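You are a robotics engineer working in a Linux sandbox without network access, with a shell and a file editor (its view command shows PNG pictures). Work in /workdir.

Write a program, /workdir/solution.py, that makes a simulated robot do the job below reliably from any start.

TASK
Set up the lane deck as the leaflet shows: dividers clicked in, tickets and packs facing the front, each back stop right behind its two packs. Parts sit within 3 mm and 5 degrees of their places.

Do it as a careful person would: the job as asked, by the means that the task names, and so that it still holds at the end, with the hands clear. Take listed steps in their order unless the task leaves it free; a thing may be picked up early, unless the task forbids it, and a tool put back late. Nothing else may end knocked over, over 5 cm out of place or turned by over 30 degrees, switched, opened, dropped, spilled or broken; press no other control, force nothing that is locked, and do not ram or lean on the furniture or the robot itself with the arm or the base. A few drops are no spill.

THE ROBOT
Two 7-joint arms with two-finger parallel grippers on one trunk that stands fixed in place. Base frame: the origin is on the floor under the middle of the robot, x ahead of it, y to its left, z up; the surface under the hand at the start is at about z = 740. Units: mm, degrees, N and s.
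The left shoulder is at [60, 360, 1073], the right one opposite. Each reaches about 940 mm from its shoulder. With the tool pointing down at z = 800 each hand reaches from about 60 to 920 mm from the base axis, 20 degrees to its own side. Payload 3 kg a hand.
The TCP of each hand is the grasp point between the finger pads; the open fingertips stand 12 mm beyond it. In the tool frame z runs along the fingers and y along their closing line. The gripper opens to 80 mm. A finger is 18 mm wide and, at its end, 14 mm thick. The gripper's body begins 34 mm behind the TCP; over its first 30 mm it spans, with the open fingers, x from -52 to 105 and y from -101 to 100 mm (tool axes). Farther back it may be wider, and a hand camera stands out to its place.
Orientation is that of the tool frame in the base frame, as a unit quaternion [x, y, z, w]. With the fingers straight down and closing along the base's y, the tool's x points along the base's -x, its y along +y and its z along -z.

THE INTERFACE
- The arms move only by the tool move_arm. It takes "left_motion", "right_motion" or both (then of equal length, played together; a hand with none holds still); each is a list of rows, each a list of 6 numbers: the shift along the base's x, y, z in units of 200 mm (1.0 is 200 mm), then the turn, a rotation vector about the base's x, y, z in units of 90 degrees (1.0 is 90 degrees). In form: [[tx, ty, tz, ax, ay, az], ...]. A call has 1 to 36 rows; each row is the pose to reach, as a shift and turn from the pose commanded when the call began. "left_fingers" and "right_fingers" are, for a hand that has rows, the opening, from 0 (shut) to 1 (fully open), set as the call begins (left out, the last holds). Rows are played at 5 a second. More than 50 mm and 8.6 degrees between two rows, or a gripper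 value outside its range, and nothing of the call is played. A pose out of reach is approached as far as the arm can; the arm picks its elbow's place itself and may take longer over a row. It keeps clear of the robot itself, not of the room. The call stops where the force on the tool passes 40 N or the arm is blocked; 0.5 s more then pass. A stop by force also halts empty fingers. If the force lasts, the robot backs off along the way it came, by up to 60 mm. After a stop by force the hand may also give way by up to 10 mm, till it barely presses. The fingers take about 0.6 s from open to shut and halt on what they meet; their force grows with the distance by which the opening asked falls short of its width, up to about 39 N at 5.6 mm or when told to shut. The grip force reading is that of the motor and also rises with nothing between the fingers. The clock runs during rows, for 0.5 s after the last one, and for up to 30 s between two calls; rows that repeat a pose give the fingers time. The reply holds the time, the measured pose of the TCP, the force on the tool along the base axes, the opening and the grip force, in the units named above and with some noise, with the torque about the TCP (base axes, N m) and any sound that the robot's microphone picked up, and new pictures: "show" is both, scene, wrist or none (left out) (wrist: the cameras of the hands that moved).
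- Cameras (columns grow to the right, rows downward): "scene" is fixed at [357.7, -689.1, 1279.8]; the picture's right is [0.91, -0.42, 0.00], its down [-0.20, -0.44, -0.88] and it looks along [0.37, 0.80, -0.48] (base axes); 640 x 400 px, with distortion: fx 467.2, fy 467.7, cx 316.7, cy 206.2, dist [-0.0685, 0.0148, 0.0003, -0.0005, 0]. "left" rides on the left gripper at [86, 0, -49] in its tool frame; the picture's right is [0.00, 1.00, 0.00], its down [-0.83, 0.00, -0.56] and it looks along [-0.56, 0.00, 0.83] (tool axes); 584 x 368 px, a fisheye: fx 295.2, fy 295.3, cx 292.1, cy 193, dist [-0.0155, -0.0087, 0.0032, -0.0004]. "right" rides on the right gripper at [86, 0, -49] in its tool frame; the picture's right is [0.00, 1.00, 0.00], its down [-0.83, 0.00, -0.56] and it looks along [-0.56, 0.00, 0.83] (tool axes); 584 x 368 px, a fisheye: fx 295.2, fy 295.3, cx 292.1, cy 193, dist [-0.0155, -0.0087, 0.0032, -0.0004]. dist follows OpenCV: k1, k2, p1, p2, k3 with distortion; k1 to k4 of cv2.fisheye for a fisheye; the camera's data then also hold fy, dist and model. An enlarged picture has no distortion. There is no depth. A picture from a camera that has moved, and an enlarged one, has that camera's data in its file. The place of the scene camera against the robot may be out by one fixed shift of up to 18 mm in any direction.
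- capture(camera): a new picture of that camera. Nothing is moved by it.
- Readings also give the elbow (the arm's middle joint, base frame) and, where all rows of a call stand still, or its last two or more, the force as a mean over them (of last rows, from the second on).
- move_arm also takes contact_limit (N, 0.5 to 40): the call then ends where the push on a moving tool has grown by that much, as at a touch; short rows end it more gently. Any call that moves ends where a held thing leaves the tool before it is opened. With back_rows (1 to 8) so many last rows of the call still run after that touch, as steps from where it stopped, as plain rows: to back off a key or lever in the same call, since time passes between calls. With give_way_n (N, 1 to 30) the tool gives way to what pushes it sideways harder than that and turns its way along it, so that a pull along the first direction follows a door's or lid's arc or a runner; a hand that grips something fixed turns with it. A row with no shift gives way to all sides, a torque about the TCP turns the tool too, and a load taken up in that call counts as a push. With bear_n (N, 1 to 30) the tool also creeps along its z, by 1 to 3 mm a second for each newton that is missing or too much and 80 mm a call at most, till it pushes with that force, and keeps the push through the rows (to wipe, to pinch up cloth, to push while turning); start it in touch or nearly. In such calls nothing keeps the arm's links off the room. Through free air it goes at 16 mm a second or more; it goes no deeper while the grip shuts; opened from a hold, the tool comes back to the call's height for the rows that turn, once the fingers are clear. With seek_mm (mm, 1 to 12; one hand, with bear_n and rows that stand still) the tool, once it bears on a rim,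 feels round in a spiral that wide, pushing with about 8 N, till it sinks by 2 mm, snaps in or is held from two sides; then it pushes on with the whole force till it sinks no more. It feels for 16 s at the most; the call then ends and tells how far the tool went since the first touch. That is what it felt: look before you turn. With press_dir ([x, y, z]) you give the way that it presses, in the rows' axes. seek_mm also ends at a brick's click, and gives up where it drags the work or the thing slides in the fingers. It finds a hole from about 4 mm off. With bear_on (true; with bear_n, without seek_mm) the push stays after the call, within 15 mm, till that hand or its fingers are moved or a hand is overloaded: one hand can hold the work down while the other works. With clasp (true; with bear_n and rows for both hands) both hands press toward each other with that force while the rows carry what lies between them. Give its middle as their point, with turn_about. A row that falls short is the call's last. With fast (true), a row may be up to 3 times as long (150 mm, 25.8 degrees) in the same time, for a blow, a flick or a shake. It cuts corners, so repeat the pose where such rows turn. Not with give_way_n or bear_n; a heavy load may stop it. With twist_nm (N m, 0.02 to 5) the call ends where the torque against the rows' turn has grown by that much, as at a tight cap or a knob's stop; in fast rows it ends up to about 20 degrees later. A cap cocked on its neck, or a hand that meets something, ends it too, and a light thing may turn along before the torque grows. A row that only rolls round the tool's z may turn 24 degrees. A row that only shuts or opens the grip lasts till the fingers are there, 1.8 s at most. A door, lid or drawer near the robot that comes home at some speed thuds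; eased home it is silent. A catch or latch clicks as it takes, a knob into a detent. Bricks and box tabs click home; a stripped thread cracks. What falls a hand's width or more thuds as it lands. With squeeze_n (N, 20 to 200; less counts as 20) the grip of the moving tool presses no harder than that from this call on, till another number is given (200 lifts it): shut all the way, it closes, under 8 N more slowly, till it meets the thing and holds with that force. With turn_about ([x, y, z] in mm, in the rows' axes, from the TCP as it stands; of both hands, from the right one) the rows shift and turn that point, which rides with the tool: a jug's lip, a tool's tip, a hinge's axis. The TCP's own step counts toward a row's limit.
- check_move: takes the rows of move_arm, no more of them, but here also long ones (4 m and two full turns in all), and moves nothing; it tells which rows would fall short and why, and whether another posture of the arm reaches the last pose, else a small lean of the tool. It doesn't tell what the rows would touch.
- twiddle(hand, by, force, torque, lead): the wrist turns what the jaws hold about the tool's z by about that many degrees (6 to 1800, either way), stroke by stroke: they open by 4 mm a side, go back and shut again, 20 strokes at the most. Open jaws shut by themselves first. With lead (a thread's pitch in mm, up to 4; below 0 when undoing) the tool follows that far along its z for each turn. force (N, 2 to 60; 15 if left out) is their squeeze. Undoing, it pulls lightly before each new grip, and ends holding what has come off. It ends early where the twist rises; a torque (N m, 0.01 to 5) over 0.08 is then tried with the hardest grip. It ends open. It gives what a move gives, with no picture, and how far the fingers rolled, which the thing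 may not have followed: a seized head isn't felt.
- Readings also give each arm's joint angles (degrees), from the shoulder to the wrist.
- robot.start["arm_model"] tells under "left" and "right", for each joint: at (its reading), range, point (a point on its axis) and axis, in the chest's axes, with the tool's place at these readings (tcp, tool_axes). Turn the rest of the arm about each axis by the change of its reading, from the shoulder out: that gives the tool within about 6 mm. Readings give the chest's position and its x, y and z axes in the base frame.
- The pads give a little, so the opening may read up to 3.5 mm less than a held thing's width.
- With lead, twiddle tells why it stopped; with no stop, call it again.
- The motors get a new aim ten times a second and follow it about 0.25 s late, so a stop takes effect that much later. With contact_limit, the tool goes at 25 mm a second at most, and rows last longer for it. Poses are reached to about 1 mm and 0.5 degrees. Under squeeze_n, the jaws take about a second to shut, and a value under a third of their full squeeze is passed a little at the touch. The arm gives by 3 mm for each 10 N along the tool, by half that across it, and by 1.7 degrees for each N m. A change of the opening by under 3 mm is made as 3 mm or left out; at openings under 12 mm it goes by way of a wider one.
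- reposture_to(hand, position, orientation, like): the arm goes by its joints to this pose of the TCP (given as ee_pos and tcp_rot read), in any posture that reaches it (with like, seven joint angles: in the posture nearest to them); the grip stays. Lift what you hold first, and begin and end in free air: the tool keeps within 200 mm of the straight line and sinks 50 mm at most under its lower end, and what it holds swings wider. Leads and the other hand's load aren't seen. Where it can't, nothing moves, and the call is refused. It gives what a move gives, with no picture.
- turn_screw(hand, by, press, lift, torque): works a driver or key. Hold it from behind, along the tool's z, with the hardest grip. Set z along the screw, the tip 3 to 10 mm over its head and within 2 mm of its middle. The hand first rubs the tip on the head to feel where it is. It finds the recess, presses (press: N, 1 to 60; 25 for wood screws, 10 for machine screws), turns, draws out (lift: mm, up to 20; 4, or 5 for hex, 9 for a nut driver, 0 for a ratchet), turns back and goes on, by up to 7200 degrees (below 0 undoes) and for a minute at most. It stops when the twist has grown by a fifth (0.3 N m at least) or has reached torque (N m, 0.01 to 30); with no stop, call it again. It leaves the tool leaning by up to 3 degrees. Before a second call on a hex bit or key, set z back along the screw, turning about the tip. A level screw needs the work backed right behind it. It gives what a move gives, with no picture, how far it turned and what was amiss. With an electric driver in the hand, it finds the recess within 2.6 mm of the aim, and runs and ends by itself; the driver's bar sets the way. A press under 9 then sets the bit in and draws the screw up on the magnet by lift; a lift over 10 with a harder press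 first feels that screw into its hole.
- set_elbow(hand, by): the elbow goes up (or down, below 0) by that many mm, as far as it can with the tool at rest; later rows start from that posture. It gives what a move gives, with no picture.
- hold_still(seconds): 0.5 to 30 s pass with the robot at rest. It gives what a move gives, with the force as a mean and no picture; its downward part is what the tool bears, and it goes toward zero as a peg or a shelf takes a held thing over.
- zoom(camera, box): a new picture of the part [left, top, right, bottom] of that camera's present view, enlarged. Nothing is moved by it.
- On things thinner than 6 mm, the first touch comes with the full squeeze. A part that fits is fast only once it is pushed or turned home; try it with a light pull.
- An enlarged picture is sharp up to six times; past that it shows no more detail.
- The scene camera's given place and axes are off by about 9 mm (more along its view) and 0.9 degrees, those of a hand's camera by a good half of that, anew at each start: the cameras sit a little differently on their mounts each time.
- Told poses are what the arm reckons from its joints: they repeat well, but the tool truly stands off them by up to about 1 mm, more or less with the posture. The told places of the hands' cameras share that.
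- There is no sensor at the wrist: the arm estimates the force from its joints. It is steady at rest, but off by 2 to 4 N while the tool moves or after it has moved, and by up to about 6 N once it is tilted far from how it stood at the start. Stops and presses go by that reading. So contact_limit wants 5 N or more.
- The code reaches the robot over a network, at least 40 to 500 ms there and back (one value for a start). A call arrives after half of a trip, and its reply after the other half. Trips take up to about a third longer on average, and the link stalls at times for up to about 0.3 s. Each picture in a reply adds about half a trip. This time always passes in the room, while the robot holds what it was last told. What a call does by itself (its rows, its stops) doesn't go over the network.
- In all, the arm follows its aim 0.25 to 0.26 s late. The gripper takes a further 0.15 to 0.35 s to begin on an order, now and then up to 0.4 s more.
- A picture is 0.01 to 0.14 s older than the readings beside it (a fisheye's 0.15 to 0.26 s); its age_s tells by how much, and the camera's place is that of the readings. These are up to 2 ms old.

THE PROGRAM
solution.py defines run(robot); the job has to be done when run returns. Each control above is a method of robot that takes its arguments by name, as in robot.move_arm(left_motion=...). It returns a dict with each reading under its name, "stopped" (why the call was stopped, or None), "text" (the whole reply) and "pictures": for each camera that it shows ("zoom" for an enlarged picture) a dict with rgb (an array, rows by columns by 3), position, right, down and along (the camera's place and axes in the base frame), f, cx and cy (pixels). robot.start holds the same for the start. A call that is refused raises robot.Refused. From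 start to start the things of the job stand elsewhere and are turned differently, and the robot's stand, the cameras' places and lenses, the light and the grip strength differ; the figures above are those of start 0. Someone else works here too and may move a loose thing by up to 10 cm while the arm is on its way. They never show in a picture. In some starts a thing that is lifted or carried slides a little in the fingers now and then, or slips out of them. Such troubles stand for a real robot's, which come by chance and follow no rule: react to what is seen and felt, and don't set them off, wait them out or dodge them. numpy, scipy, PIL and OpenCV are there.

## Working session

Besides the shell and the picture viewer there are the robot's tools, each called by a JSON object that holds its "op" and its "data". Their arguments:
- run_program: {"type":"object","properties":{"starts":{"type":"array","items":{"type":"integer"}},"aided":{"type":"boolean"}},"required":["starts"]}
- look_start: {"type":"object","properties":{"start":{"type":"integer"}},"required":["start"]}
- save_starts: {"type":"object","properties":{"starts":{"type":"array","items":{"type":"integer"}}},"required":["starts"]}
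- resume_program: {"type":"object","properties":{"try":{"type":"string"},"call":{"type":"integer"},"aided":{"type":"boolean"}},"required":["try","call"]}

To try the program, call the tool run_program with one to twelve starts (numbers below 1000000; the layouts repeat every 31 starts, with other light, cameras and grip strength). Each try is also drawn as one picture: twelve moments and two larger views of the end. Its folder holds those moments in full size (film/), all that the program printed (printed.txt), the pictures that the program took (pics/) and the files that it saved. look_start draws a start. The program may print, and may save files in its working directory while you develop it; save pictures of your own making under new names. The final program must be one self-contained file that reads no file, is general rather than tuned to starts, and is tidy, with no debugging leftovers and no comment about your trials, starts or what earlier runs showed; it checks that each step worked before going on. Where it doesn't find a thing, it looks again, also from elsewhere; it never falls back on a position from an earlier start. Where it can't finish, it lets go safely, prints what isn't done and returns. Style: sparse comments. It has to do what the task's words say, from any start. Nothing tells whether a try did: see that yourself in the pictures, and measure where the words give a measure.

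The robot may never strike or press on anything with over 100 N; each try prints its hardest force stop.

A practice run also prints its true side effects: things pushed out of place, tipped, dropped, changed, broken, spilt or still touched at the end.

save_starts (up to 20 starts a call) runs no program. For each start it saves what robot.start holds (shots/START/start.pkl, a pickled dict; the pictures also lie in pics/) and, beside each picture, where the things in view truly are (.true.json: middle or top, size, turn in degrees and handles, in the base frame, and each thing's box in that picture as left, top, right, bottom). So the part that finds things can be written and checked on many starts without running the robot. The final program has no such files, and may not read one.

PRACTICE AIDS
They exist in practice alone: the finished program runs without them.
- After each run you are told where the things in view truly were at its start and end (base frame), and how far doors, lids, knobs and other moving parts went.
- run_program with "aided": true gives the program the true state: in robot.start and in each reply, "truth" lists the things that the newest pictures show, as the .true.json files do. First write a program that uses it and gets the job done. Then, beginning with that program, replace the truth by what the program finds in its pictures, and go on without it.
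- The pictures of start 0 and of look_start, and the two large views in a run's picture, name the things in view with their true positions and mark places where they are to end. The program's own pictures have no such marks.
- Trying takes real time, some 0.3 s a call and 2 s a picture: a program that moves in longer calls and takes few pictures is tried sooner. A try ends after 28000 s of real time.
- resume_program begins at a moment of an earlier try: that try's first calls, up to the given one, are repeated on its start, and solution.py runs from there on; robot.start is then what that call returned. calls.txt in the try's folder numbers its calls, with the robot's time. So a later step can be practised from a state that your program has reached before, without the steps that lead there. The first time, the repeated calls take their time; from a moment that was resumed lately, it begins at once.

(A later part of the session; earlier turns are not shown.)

```bash
cd /workdir && cat src/d_grips.py src/e_bench.py
```

```text
# ---------------------------------------------------------------- grips

class Grip:
    """A tool pose in a thing's frame, the width between the pads, and a penalty for awkwardness."""

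    def __init__(self, pose, width, cost=0.0):
        self.pose, self.width, self.cost = pose, width, cost
        self.release = min(80, max(15, width + 7))
        self.openings = sorted({min(80, width + 28), min(80, width + 16), self.release}, reverse=True)


def grips(*rows):
    """Rows: closing line, width, where the fingers enter, their way in, depth, leans, penalty. All are mirrored."""
    found = {}
    for closing, width, entry, way, depth, leans, cost in rows:
        for mirror, sign, side, lean in product(box((1, -1), (1, -1), (1,)), (1, -1), (1, -1), leans):
            way_in = carry(turn(*(side * lean * closing)), way * mirror)
            T = frame(entry * mirror + depth * way_in, way_in, sign * closing)
            found[tuple(T.round(2).ravel())] = Grip(T, width, cost + lean / 12.0)
    return sorted(found.values(), key=lambda grip: grip.cost)


LEANS = (0, 15, 30)
GRIPS = {
    DIVIDER: grips((Y, 3, (0, 0, 52), -Z, 11, LEANS, 0), (Y, 3, (26, 0, 52), -Z, 11, LEANS, 2),
                   (Y, 3, (58, 0, 26), -X, 11, LEANS, 4), (Z, 52, (28, 0, 26), Y, 0, LEANS, 3),
                   (Z, 52, (0, 0, 26), Y, 0, LEANS, 6)),
    FENCE: grips((Y, 4, (0, 0, 40), -Z, 9, LEANS, 0), (Y, 4, (18, 0, 40), -Z, 9, LEANS, 2),
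                 (Y, 4, (36, 0, 20), -X, 9, LEANS, 4), (Y, 4, (0, 0, 0), Z, 9, LEANS, 4),
                 (Z, 40, (22, 0, 20), Y, 0, LEANS, 3), (Z, 40, (0, 0, 20), Y, 0, LEANS, 6),
                 (X, 72, (0, 0, 12), Y, 0, LEANS, 5), (X, 72, (0, 0, 28), Y, 0, LEANS, 6)),
    STOP: grips((Y, 3, (0, 0, 84), -Z, 2.5, LEANS, 0), (X, 46, (0, 0, 84), -Z, 11, (10, 20, 28, 35), 3),
                (Y, 3, (23, 0, 45), -X, 9, LEANS, 4), (Y, 3, (0, 0, 0), Z, 12, LEANS, 4),
                (X, 46, (0, 0, 24), Y, 0, LEANS, 3), (X, 46, (0, 0, 42), Y, 0, LEANS, 5),
                (X, 46, (0, 0, 60), Y, 0, LEANS, 6)),
    PACK: grips((Y, 26, (0, 0, 56), -Z, 9, LEANS, 0), (Y, 26, (16, 0, 56), -Z, 9, LEANS, 2),
                (X, 72, (0, 0, 56), -Z, 12, (*LEANS, 45), 4), (Y, 26, (36, 0, 28), -X, 9, LEANS, 4),
                (Y, 26, (0, 0, 0), Z, 9, LEANS, 4), (Z, 56, (14, -13, 28), Y, 10, LEANS, 3),
                (X, 72, (0, -13, 22), Y, 10, LEANS, 5), (Z, 56, (36, 0, 28), -X, 9, LEANS, 6),
                (Y, 26, (0, 0, 56), -Z, -2, LEANS, 7), (X, 72, (0, 0, 56), -Z, -2, LEANS, 8),
                (X, 72, (0, 0, 0), Z, -2, LEANS, 8), (Y, 26, (36, 0, 28), -X, -2, LEANS, 8),
                (Z, 56, (36, 0, 28), -X, -2, LEANS, 8))}
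PAD = np.mgrid[-8.5:9, 0:1, -6.5:TIP].reshape(3, -1).T
BACK_OFF = 70.0


def lowest(solid):
    return carry(solid[1], solid[0].corners)[:, 2].min()


def highest(solid):
    return carry(solid[1], solid[0].corners)[:, 2].max()


def stands(kind, grip):
    """Whether a thing held so can be set down upright on the table."""
    return 0 in kind.rests and grip.pose[2, 2] < -0.65 and lowest((gripper(grip.release), grip.pose)) > 4.0


def room_between(giving, taking):
    """The least room between two hands on one thing, from the one's coming to the other's leaving."""
    if giving.pose[:3, 2] @ taking.pose[:3, 2] > 0.35:
        return 0.0
    one, other = gripper(giving.release), gripper(taking.openings[1])
    room = 10.0
    for a, b in ((0, 0), (0, -20), (-20, 0), (0, -45), (-45, 0)):
        if room > 0:
            room = clearance((one, giving.pose @ shift(z=a)), [(other, taking.pose @ shift(z=b))], room)
    return room


def meeting(giver, giving, taking):
    """The penalty, and the pose of a thing, for two grips on it to form a V in front of the robot."""
    left, right = (giving.pose, taking.pose)[::int(giver.sign)]
    across = unit((right - left)[:3, 2])
    up = 0.02 * left[:3, 0] - (left + right)[:3, 2]
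    vee = inv(frame((left + right)[:3, 3] / 2, unit(up - up @ across * across), across))
    options = []
    for yaw in (0, -20, 20, -40, 40):
        pose = shift(490, 0, 840) @ turn(z=yaw) @ vee
        options.append((abs(yaw) / 40 + sum(hand.strain(pose @ grip.pose, shift(z=60) @ pose @ grip.pose @ shift(z=-100))
                                            for hand, grip in ((giver, giving), (giver.other, taking))), pose))
    return min(options, key=lambda entry: entry[0])


# ---------------------------------------------------------------- the bench

def lane_places(kind, x, z):
    return [Thing(kind, "white" if kind is STOP else colour, shift(x, y, z) @ turn(z=-90))
            for colour, y in reversed(LANES.items())]


# The leaflet's steps; poses in the deck's frame.
STEPS = [[Thing(DIVIDER, "blue", shift(0, y, -10)) for y in GROOVES], lane_places(FENCE, FENCE_X, -10),
         lane_places(PACK, PACK_X[0], 0), lane_places(PACK, PACK_X[1], 0), lane_places(STOP, STOP_X, -10)]
PLACES = [place for step in STEPS for place in step]
SORTS = list({(place.kind, place.colour): place for place in PLACES}.values())
# The wall, and the other kit with its leaflet.
KEEP_OUT = [(Shape(points, step=150.0), np.eye(4)) for points in (
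    box((1075, 1100), (-800, 1200), (740, 1600)), box((300, 1075), (640, 1200), (740, 820)),
    box((760, 1075), (620, 1200), (740, 1020)))]
TIGHT = (1.5, 1.5, 0.01, 0.01, 0.01, 1.5)
NEAR = (3.0, 3.0, 0.01, 0.01, 0.01, 3.0)
SLIDES = (0, -12, 12, -24, 24, -36, 36)


class Bench:
    """What is known to be where."""

    def __init__(self):
        self.deck = self.rack = self.leaflet = None
        self.things = []

    def solids(self, without=None, form="bulk"):
        things = [thing for thing in (*self.things, self.rack, self.leaflet) if thing and thing is not without]
        return [getattr(thing, form) for thing in things] + [(DECK, self.deck)] * (self.deck is not None)

    def screens(self, without=None):
        """What may hide a thing from a camera."""
        return self.solids(without, "solid")

    def target(self, place):
        return place.moved(self.deck @ place.pose)

    def stock(self, sort):
        return [thing for thing in self.things if (thing.kind, thing.colour) == (sort.kind, sort.colour)]

    def missing(self, sort):
        return sum((place.kind, place.colour) == (sort.kind, sort.colour) for place in PLACES) - len(self.stock(sort))

    def offset(self, thing, place):
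        """A thing's shift from a place along the deck's axes, and its turn from it."""
        target = self.target(place)
        angle = min(apart(way.pose, target.pose)[1] for way in thing.ways())
        return (thing.middle - target.middle) @ self.deck[:3, :3], angle

    def seated(self, place):
        return any(thing.place is place for thing in self.things)

    def racked(self):
        return [thing for thing in self.things if self.rack and thing.upright
                and RACK.shape.depth(carry(inv(self.rack.pose) @ thing.pose, [(0, 0, 2)]))[0] < 0]

    def rides(self, thing):
        x, y, z = carry(inv(self.deck), thing.middle)
        return abs(x) < 75 and abs(y) < 136 and z > 0

    def move_deck(self, pose):
        for thing in filter(self.rides, self.things):
            thing.pose = pose @ inv(self.deck) @ thing.pose
        self.deck = pose

    def track_deck(self, views, covers=(), spans=(0, 20)):
        """Brings the deck's pose up to date, and the views into line with it."""
        anchors = [thing.place for thing in self.things if thing.place in STEPS[0]]
        for span in spans:
            guess = self.deck
            if span:
                screens = [*covers, *(thing.solid for thing in self.things)] * (span < 40)
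                guess = spot(views, guess, RIMS, (span, span), np.linspace(-span, span, 11) / 5, screens)[0]
            riders = [thing.moved(guess @ inv(self.deck) @ thing.pose if self.rides(thing) else thing.pose).solid
                      for thing in self.things if thing.place not in anchors]
            pose, share = register(views, guess, (3.0, 2.0, 1.2), [*covers, *riders], anchors)
            if share > 0.55:
                return self.move_deck(pose)
            for view in views:
                view.nudge = np.zeros(6)
        raise Trouble("the deck does not show where it was", self.deck[:3, 3])

    def find_leaflet(self, views):
        guess = spot(views, shift(870, -150, TABLE_Z) @ turn(z=-90), LEAFLET_EDGE, (260, 130), np.arange(-24, 25, 2))[0]
        self.leaflet = fit(Thing(LEAFLET, None, guess), views, LEVEL, (14, 8, 4))[0]

    def match(self, thing, views, freedom=TIGHT, reaches=(6, 4, 2), slides=(0,), fitter=fit):
        """A thing as the views show it, if they show it about where it is thought to be."""
        screens = self.screens(thing)
        guesses = [thing.moved(thing.pose @ shift(x)) for x in slides]
        if thing.kind is STOP and thing.upright:
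            guesses += [thing.moved(thing.stood().pose @ turn(x=lean)) for lean in (0, -2, 2, -4, 4)]
        seen, support = best_fit(fitter, guesses, views, freedom, reaches, screens)
        body = filled(seen, views, screens)
        least = 0.35 if thing.kind is PACK and body > 0.7 else 0.5
        return seen if support > least and body > 0.3 else None

    def confirm(self, thing, *args):
        seen = self.match(thing, *args)
        if seen:
            thing.pose, thing.odds = seen.pose, seen.odds
        return bool(seen)

    def borne_out(self, thing, views):
        screens = self.screens(thing)
        views = best_views(thing, [view for view in views if len(outline(view, thing, screens)) > 20])
        if thing.clicked or len(views) < 2 or not thing.place and self.confirm(thing, views, LEVEL):
            return True
        return sum(bool(self.match(thing, [view])) for view in views) >= (1 if thing.place else 0.6 * len(views))

    def find_rack(self, hull):
        def parts(rack):
            return [Thing(FENCE if x < 0 else STOP, None, rack.pose @ shift(x, y, z)) for x, y, z in RACK_SLOTS]

        tried, before = [], self.rack
        for guess in hull.guesses(Thing(RACK, "wood", None), self.things, TABLE_Z, 5) + [before] * bool(before):
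            for rack in guess.flips()[:2]:
                views = best_views(rack, hull.views)
                for reaches in ((16,), (10,), (5, 3)):
                    rack, support = fit(rack, views, LEVEL, reaches, [part.solid for part in parts(rack)])
                hint = sum(filled(Thing(FENCE, colour, part.pose), views, ())
                           for part in parts(rack)[:3] for colour in LANES)
                if support > 0.5:
                    tried.append((support + hint + 0.3 * bool(before and apart(rack.pose, before.pose)[1] < 60),
                                  rack, views))
        if tried:
            _, self.rack, views = max(tried, key=lambda entry: entry[0])
            slots = [part for part in parts(self.rack) if not any(overlap(part, thing) for thing in self.things)]
            for slot in slots:
                screens = self.screens() + [part.solid for part in slots if part is not slot]
                options = []
                for sort in SORTS:
                    if sort.kind is slot.kind and self.missing(sort) > 0:
                        thing, support = fit(sort.moved(slot.pose), views, TIGHT, (3, 2), screens)
                        options.append((support * filled(thing, views, screens), thing))
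                support, thing = max(options, key=lambda entry: entry[0], default=(0.0, None))
                if support > (0.5 if slot.kind is STOP else 0.25):
                    self.things.append(fit_any_way(thing, views, TIGHT, (4, 2), screens)[0])

    def take_stock(self, views, low, high, leaning):
        """Forgets the things that the views don't bear out, and seeks all that are missing."""
        gone = []
        for thing in list(self.things):
            if np.all((low < thing.middle[:2]) & (thing.middle[:2] < high)) and not self.borne_out(thing, views):
                self.things.remove(thing)
                gone.append(thing)
        for thing in map(self.target, PLACES if leaning else ()):
            if self.missing(thing) > 0 and not any(overlap(thing, other) for other in self.things):
                self.things += [thing] * self.confirm(thing, views)
        hull = Hull(views, (*low, TABLE_Z + 2), (*high, TABLE_Z + 125))
        if any(self.missing(sort) for sort in SORTS if sort.kind in (FENCE, STOP)):
            self.find_rack(hull)
        floors = (TABLE_Z, TABLE_Z + RACK.height, self.deck[2, 3], None) if leaning else (TABLE_Z,)
        for sort in SORTS:
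            fixed = [solid for solid in self.screens() if solid[0] in (DECK, RACK.shape, LEAFLET.shape)]
            hints = [thing for thing in gone if (thing.kind, thing.colour) == (sort.kind, sort.colour)]
            self.things += hull.seek(sort, self.things, fixed, self.missing(sort), floors, hints)

    def room(self, T, opening, solids, held=None, enough=30.0):
        room = clearance((gripper(round(opening)), T), solids, enough)
        return clearance((held.kind.bulk, T @ held.pose), solids, room) if held else room

    def surroundings(self, thing):
        """The solids that a thing may lie on, and those that stand round it."""
        beneath, around = [TABLE], list(KEEP_OUT)
        for solid in self.solids(thing):
            if np.linalg.norm(solid[1][:3, 3] - thing.middle) < solid[0].radius + 300.0:
                (beneath if highest(solid) < thing.middle[2] + 3.0 else around).append(solid)
        return beneath, around

    def reach_for(self, thing, grip):
        """The tool pose that takes a resting thing, and the grip that results.

        The closing line is made level if it nearly is, and the fingertips stay out of what lies beneath.
        """
        T = thing.stood().pose @ grip.pose
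        if abs(T[2, 1]) < 0.18:
            closing = unit(T[:3, 1] * [1, 1, 0])
            T = frame(T[:3, 3], unit(np.cross(T[:3, 0], closing)), closing)
        back, beneath = 0.0, self.surroundings(thing)[0]
        for _ in range(0 if thing.upright else 3):
            back += clearance((gripper(grip.release), T @ shift(z=-back)), beneath, 0.0) / T[2, 2]
        taken = grip.pose @ shift(z=-back)
        covered = (thing.kind.bulk.depth(carry(taken, PAD)) < 0).sum()
        return T @ shift(z=-back), Grip(taken, grip.width, grip.cost + (60.0 / covered if covered > 9 else 50.0))

    def pick_cost(self, hand, thing, T, grip):
        """The penalty for taking a thing at this tool pose, and the widest opening that has room."""
        cost = hand.strain(T, T @ shift(z=-BACK_OFF), shift(z=45) @ T) + grip.cost
        if cost < 50:
            beneath, around = self.surroundings(thing)
            for number, opening in enumerate(grip.openings):
                room = self.room(T, opening, around, enough=8.0)
                if room > 1.0 and self.room(T, opening, beneath, enough=0.0) > -1.5:
                    for U in (T @ shift(z=-25), T @ shift(z=-BACK_OFF), shift(z=45) @ T):
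                        room = self.room(U, opening, around, enough=room)
                    if room > (3.0 if opening > grip.release else 1.0):
                        return cost + 0.5 * number + (8.0 - room) / 3.0, opening
        return np.inf, None

    def slides(self, thing):
        """The level shifts that a thing has room for, each with whether it then still lies on its support."""
        beneath, around = self.surroundings(thing)
        under = [solid for solid in beneath[1:] if clearance(thing.bulk, [solid]) < 2.5]
        around += [solid for solid in beneath[1:] if highest(solid) > lowest(thing.bulk) + 6.0]
        leeway = min(clearance(thing.bulk, around) - 1.5, 0.0)
        for way in (turn(z=heading(self.deck[:, 0]) + angle)[:3, 0] for angle in range(0, 360, 30)):
            for length in range(10, 141, 10):
                moved = thing.moved(shift(*length * way) @ thing.pose)
                if clearance(moved.bulk, around) < leeway or moved.middle[0] < 400.0:
                    break
                foot = [[*moved.middle[:2], lowest(thing.bulk) - 6.0]]
                if length % 30 == 20:
                    yield length * way, not under or any(s.depth(carry(inv(T), foot))[0] < -4.0 for s, T in under)

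    def put_cost(self, hand, thing, grip):
        """The penalty for setting a thing down at its pose with this grip."""
        T = thing.pose @ grip.pose
        cost = hand.strain(T, shift(z=75) @ T) if T[2, 2] < -0.65 else np.inf
        if cost < np.inf:
            solids = self.solids() + KEEP_OUT + [TABLE]
            if min(self.room(U, grip.release, solids, enough=2.0)
                   for U in (T, shift(z=20) @ T, T @ shift(z=-25))) < 0.4:
                return np.inf
        return cost
```

```bash
cd /workdir && sed -n 1,330p src/f_job.py
```

```text
# ---------------------------------------------------------------- the job

# Yaw, slant and distance of the left hand's views; the right hand's are mirrored.
DECK_VIEWS = ((-90, 34, 290), (-135, 40, 300), (45, 34, 290), (0, 50, 260), (0, 15, 300))
ROUND_VIEWS = ((0, 18, 400), (-45, 42, 420), (-95, 36, 400))
CLOSE_VIEWS = ((40, 35, 300), (-15, 12, 300), (-20, 45, 300), (-80, 40, 300), (-140, 30, 300))
IN_HAND = (6.0, 0.35, 6.0, 0.35, 8.0, 0.25)
HIGH, LOW = 68.0, 9.0
ROOM, VIEW_SLACK, PUSH_ROOM, LANE_PLAY = 20.0, 70.0, 23.0, 2.3


class Job:
    def __init__(self, robot):
        self.robot, self.bench = robot, Bench()
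        self.hands = left, right = Hand(robot, "left"), Hand(robot, "right")
        left.other, right.other = right, left
        self.shunned, self.tries, self.drawn = Counter(), Counter(), np.zeros(3)

    # ---- getting about

    def route(self, hand, goal, opening):
        """Waypoints to a goal that keep clear of everything known, or None."""
        bench, other = self.bench, hand.other
        solids, arm = bench.solids() + KEEP_OUT + [TABLE], other.arm + [other.load.bulk] if other.held else other.arm

        def leeway(T):
            posture = hand.posture(T)
            return np.array([bench.room(T, opening, solids, hand.held, ROOM),
                             bench.room(T, opening, arm, hand.held, ROOM + 15.0) - 15.0,
                             clearance(posture.forearm, arm + [bench.leaflet.solid], ROOM),
                             min(posture.margin, 0.0) + ROOM])

        def free(start, end, least=ROOM):
            poses = hand.path(start, end, 24.0)
            return all(np.all(leeway(T) > least - 1.5) for T in poses[::4] + poses)

        def exits(T, least):
            ways = [0 * Z] + [length * unit(way) for length in (40, 90, 150, 230) for way in (
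                Z, -T[:3, 2], Z - X, -X, hand.sign * Y, hand.sign * Y + Z, hand.sign * Y - X)]
            clear = (shift(*way) @ T for way in ways if leeway(shift(*way) @ T).min() > ROOM - 1.5)
            return [U for U in clear if free(T, U, least)]

        start = hand.pose
        first, last = leeway(start) - [0, 3, 6, 8], leeway(goal) - [0, 3, 6, 8]
        if last[0] < 0.5 or last[1:3].min() < (-15.0 if other.held else 5.0):
            return None
        if min(first[0], last[0]) >= ROOM and free(start, goal):
            return [goal]
        routes = [[a, b, goal] for a, b in product(exits(start, first), exits(goal, last))]
        routes.sort(key=lambda route: np.linalg.norm(np.diff([T[:3, 3] for T in [start] + route], axis=0), axis=1).sum())
        for a, b, _ in routes[:150] + routes[150::5]:
            if free(a, b):
                return [T for T, end in ((a, start), (b, goal)) if apart(T, end)[0] > 1.0] + [goal]
        return None

    def travel(self, hand, goal, opening=None, slack=5.0):
        if max(apart(hand.pose, goal)) < 0.8 and (opening is None or abs(opening - hand.gap) < 2.0):
            return
        if hand.wound:
            hand.unwind()
        width = max(hand.gap, opening or 0.0)
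        route = self.route(hand, goal, width)
        if not route and not hand.other.held and goal is not hand.home:
            self.retire(hand.other)
            route = self.route(hand, goal, width)
        if not route:
            raise Trouble(f"the {hand.side} hand finds no free way")
        hand.move(*route, step=28.0 if hand.held else 42.0, opening=opening)
        if hand.reply["stopped"]:
            raise Trouble(f"the {hand.side} hand met something on its way", hand.pose[:3, 3])
        if max(apart(hand.pose, goal)) > slack:
            hand.unwind()
            raise Trouble(f"the {hand.side} hand did not get there")
        hand.lift_elbow()

    def retire(self, hand):
        if apart(hand.pose, hand.home)[0] > 20.0:
            self.travel(hand, hand.home)

    def nearer(self, point):
        return min(self.hands, key=lambda hand: np.linalg.norm(hand.shoulder - point))

    def face(self, hand, thing, busy=()):
        """Takes a camera to where it sees a thing's side well; busy: the other hand's tool poses to come."""
        busy = [solid for T in busy for solid in ((gripper(round(hand.other.gap)), T), hand.other.posture(T).forearm)]
        screens = self.bench.screens(thing) + busy
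        solids = self.bench.solids() + KEEP_OUT + [TABLE]
        points = carry(thing.pose, thing.kind.shape.point[::3])
        stations = product((240, 310, 370, 460), range(0, 360, 15), (25, 45, 60))
        rated = []
        for T in [hand.pose] + [hand.viewpoint(thing.middle, *station) for station in stations]:
            camera = T @ hand.mount
            sight = carry(inv(camera), thing.middle)
            aside = hand.sign * (T[1, 3] - thing.middle[1]) > 90.0 or not busy
            if aside and unit(sight)[2] > 0.95 and hand.posture(T).margin > 18.0:
                square = min(abs(unit(camera[:3, 3] - thing.middle) @ thing.pose[:3, 1]), 0.7)
                shown = 1.0 - hidden(camera[:3, 3], points, screens).mean()
                cost = max(sight[2], 4 * sight[2] - 1140) / 1500 + np.dot(apart(hand.pose, T), (1 / 4000, 1 / 1500))
                rated.append((shown * (0.4 + square) - cost, T))
        for _, T in sorted(rated, key=lambda entry: -entry[0]):
            if self.bench.room(T, 80, solids) > 25.0 and self.bench.room(T, 80, busy, enough=50.0) > 45.0 \
                    and clearance(hand.posture(T).forearm, busy) > 25.0 and (not busy or self.route(hand, T, 80)):
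                return self.travel(hand, T, 80, VIEW_SLACK)
        return self.retire(hand)

    # ---- looking

    def tour(self, hand, target, stations, points=None):
        views = []
        for yaw, slant, distance in stations:
            T = hand.viewpoint(target, distance, yaw * hand.sign, slant)
            if hand.strain(T) < 3.0 and self.bench.room(T, 80, self.bench.solids() + KEEP_OUT) > 20.0:
                self.travel(hand, T, 80, VIEW_SLACK)
                views.append(hand.look(points))
        return views

    def begin(self):
        """Finds the deck and the leaflet, and works out how the cameras sit on their mounts."""
        bench = self.bench
        views = [View(self.robot.start["pictures"][hand.side], hand, [hand.solid]) for hand in self.hands]
        for aside in (150, 0, 300, None):
            bench.find_leaflet(views)
            deck, match = max((spot([view], shift(640, 0, TABLE_Z + DECK_HEIGHT), RIMS, (180, 260), range(-21, 22, 3))
                               for view in views), key=lambda entry: entry[1])
            if match > 0.4:
                break
            if aside is None:
                raise Trouble("the deck is not to be seen")
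            for hand in self.hands:
                views += self.tour(hand, (640, aside * hand.sign, 760), ROUND_VIEWS[:1])
        bench.deck, views = deck, []
        for hand in self.hands:
            self.retire(hand.other)
            views += self.tour(hand, deck[:3, 3], DECK_VIEWS, carry(deck, box((-95, 85), (-155, 155), (0,))))
        bench.deck = calibrate(views, deck)

    def survey(self, leaning=False):
        views = []
        for hand in self.hands:
            self.retire(hand.other)
            views += self.tour(hand, (690, self.bench.deck[1, 3] + 260 * hand.sign, 760), ROUND_VIEWS)
        self.bench.track_deck(views, spans=(0, 20, 120))
        if not self.bench.things:
            self.bench.find_leaflet(views)
        self.bench.take_stock(views, (360, -600), (1010, 620), leaning)

    def search(self, point):
        """Looks round a point from all sides, and over the whole bench if anything is still missing."""
        hand, point = self.nearer(point), np.r_[point[:2], TABLE_Z + 30]
        self.retire(hand.other)
        views = self.tour(hand, point, CLOSE_VIEWS)
        if len(views) > 1:
            if np.linalg.norm(point - self.bench.deck[:3, 3]) < 150.0:
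                self.bench.track_deck(views, spans=(0, 20, 120))
            self.bench.take_stock(views, point[:2] - 190, point[:2] + 190, leaning=True)
        if any(self.bench.missing(sort) for sort in SORTS):
            self.survey(leaning=True)

    def examine(self, thing):
        """Makes sure of where a loose thing is and which way round; gives the view of it."""
        hand = self.nearer(thing.middle)
        self.face(hand, thing)
        view = hand.look(thing.corners(20))
        if not self.bench.confirm(thing, [view], NEAR, (6, 4, 2), SLIDES, fit_any_way):
            self.bench.things.remove(thing)
            raise Trouble(f"the {thing} is not where it was", thing.middle)
        return view

    def inspect(self, hand, views, turned=False):
        """Measures how a thing sits in the hand."""
        screens = self.bench.screens()
        slips = [shift(x) for x in SLIDES[:5]] + [turn(y=angle) for angle in (-15, 15, -30, 30, -45, 45, -60, 60)]
        guesses = [hand.held.moved(hand.pose @ slip @ hand.held.clamped().pose) for slip in slips + [shift(z=10)]]
        load, support = best_fit(fit_any_way if turned else fit, guesses, views, IN_HAND, (9, 6, 3, 1.5),
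                                 screens, hand.pose)
        if support < 0.35:
            raise Trouble(f"the {load} does not show well in the hand")
        hand.held = load.moved(inv(hand.pose) @ load.pose)

    # ---- planning

    def landing(self, place):
        """Where a thing is let go; a rear pack is set down farther back, to leave room for a finger."""
        rear = place in STEPS[3]
        return place.moved(self.bench.deck @ shift(x=PUSH_ROOM * rear) @ place.pose)

    def place_cost(self, hand, grip, place):
        return min(self.bench.put_cost(hand, way, grip) for way in self.landing(place).ways())

    def onward(self, hand, grip, place):
        """The penalty for what follows a grip, and the other hand's grip if the thing has to change hands."""
        cost = self.place_cost(hand, grip, place)
        if cost < np.inf:
            return cost, None
        if stands(place.kind, grip):
            return 10.0, None
        best = (40.0, None)
        for taking in GRIPS[place.kind]:
            cost = 12.0 + taking.cost + self.shunned[hand.other, taking]
            if cost < best[0] and taking.width < 30.0:
                cost += min(self.place_cost(hand.other, taking, place), 8.0 if stands(place.kind, taking) else 16.0)
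                room = room_between(grip, taking) if cost < best[0] else 0.0
                if room > 3.0:
                    cost += (10.0 - room) / 2.0 + meeting(hand, grip, taking)[0]
                    best = min(best, (cost, taking), key=lambda entry: entry[0])
        return best

    def plan(self, thing, place=None):
        """The cheapest way to take a thing, for a place if one is given: penalty, hand and grip."""
        options = []
        for grip in GRIPS[thing.kind]:
            if (thing.pose @ grip.pose)[2, 2] < -0.65:
                T, taken = self.bench.reach_for(thing, grip)
                options += [(hand.strain(T) + taken.cost + self.shunned[hand, grip], hand, grip, T, taken)
                            for hand in self.hands]
        best, tries = (np.inf, None, None), 0
        for least, hand, grip, T, taken in sorted(options, key=lambda entry: entry[0]):
            if least >= best[0] or tries > 24:
                break
            cost = self.bench.pick_cost(hand, thing, T, taken)[0] + self.shunned[hand, grip]
            if cost < best[0]:
                cost, tries = cost + (self.onward(hand, taken, place)[0] if place else 0.0), tries + 1
                best = min(best, (cost, hand, grip), key=lambda entry: entry[0])
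        return best

    # ---- handling

    def take(self, hand, thing, grip):
        hand.shut(20 if thing.kind is PACK else 200)
        if not hand.grips(grip.width):
            hand.open(grip.openings[1])
            return False
        hand.held, hand.width = thing.moved(inv(grip.pose)), grip.width
        return True

    def grasp(self, hand, thing, grip, side_view):
        bench = self.bench
        self.shunned[hand, grip] += 2
        T, taken = bench.reach_for(thing, grip)
        self.travel(hand, T @ shift(z=-BACK_OFF), bench.pick_cost(hand, thing, T, taken)[1])
        # A stop seen edge on is hard to make out; the rack that it stands in is not.
        witness = bench.rack if thing.kind is STOP and thing in bench.racked() else thing
        view, before = hand.look(), witness.pose
        there = bench.confirm(witness, [view], NEAR, (5, 3, 2), SLIDES)
        if there and apart(before, witness.pose)[0] < 5.0:
            bench.confirm(thing, [view, side_view], NEAR, (4, 2))
        elif not there or witness is not thing:
            bench.things.remove(thing)
            raise Trouble(f"the {thing} is not where it was", thing.middle)
        T, taken = bench.reach_for(thing, grip)
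        if hand.creep(T @ shift(z=-BACK_OFF + 15), T) > 3.5 or not self.take(hand, thing, taken):
            hand.move(T @ shift(z=-BACK_OFF), step=12.0)
            raise Trouble(f"the {hand.side} hand missed the {thing}", thing.middle)
        bench.things.remove(thing)

    def pick(self, thing, place):
        view = self.examine(thing)
        _, hand, grip = self.plan(thing, place)
        if not hand:
            self.drag(thing)
            raise Trouble(f"the {thing} first had to be drawn clear", thing.middle)
        self.grasp(hand, thing, grip, view)
        hand.move(shift(z=15) @ hand.pose, step=5.0)
        hand.move(shift(z=30) @ hand.pose, step=12.0)
        return hand

    def drag_plan(self, thing):
        """How to draw a thing to where it can be gripped: a hand, its pose on the thing's top, and the shift."""
        bench = self.bench
        around, start = bench.surroundings(thing)[1], thing.pose
        line = thing.middle + np.outer(np.arange(0.0, 70.0, 0.5), Z)
        top = line[(thing.kind.bulk.depth(carry(inv(start), line)) < 0).sum()]
        touches = [tool(top, yaw, pitch) @ shift(z=-TIP - 9.0 * np.tan(np.radians(abs(pitch))))
                   for pitch in (0, 20, -20) for yaw in range(0, 360, 20)]
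        touches = sorted(((hand.strain(T, shift(z=BACK_OFF) @ T) + 30.0 * (1.0 + T[2, 2]), hand, T) for T in touches
                          if min(bench.room(shift(z=z) @ T, 0, around) for z in (0, 30, BACK_OFF)) > 3.0
                          for hand in self.hands), key=lambda entry: entry[0])
        options = []
        for way, supported in list(bench.slides(thing)):
            for cost, hand, T in touches:
                if cost + hand.strain(shift(*way) @ T) < 10.0 \
                        and min(bench.room(shift(*way * share) @ T, 0, around) for share in (1.0, 0.7, 0.35)) > 3.0:
                    thing.pose = shift(*way) @ start
                    cost += min(self.plan(thing)[0], 60.0) + np.linalg.norm(way) / 40.0 if supported else 40.0
                    thing.pose = start
                    options.append((cost + 10.0 * self.shunned[tuple(way.round())], hand, T, way))
                    break
        return min(options, key=lambda entry: entry[0], default=None)

    def drag(self, thing):
        """Presses the shut fingertips on a thing and draws it along."""
        plan = self.drag_plan(thing)
        if not plan:
            raise Trouble(f"no hand can get at the {thing}", thing.middle)
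        _, hand, T, way = plan
        self.shunned[tuple(way.round())] += 1
        self.travel(hand, shift(z=BACK_OFF) @ T, 0)
        if hand.creep(shift(z=20) @ T, shift(z=-5) @ T, limit=6.0) < 12.0:
            start = shift(z=-2) @ hand.pose
            hand.move(start, shift(*way) @ start, step=5.0)
            thing.pose = shift(*way) @ thing.pose
        hand.move(shift(z=BACK_OFF) @ hand.pose, step=12.0)

    def rack_way(self):
        """How to slide the rack: nearer while parts in it are out of reach, and back once none is."""
        bench, parts = self.bench, self.bench.racked()
        hand = self.nearer(bench.rack.middle)
        solids = [(DECK, bench.deck), bench.leaflet.solid] + [thing.bulk for thing in bench.things if thing not in parts]

        def spare(way):
            return min(max(hand.spare(shift(*way) @ part.pose @ grip.pose) for grip in GRIPS[part.kind] if grip.cost < 1.5)
                       for part in parts)

        def free(way):
            return all(clearance((RACK.shape, shift(*way * share) @ bench.rack.pose), solids) > 6.0 for share in (0.5, 1))

        if np.linalg.norm(self.drawn) > 12.0:
            shares = (1.0, 0.8, 0.6) if len(parts) == 1 else (1.0,)
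            return next((way for way in np.outer(shares, -self.drawn) if spare(way) > 14.0 and free(way)), None)
        if spare(np.zeros(3)) > 14.0:
            return None
        toward = heading(hand.shoulder - bench.rack.middle)
        ways = [carry(turn(z=toward + angle), (length, 0, 0)) for length in range(20, 121, 10) for angle in (0, -25, 25, -50, 50)]
        return max(filter(free, ways), key=lambda way: min(spare(way), 25.0), default=None)

    def slide_rack(self, way):
        """Slides the rack over the table, holding it by the nearest part that stands in it."""
        bench, hand = self.bench, self.nearer(self.bench.rack.middle)
```

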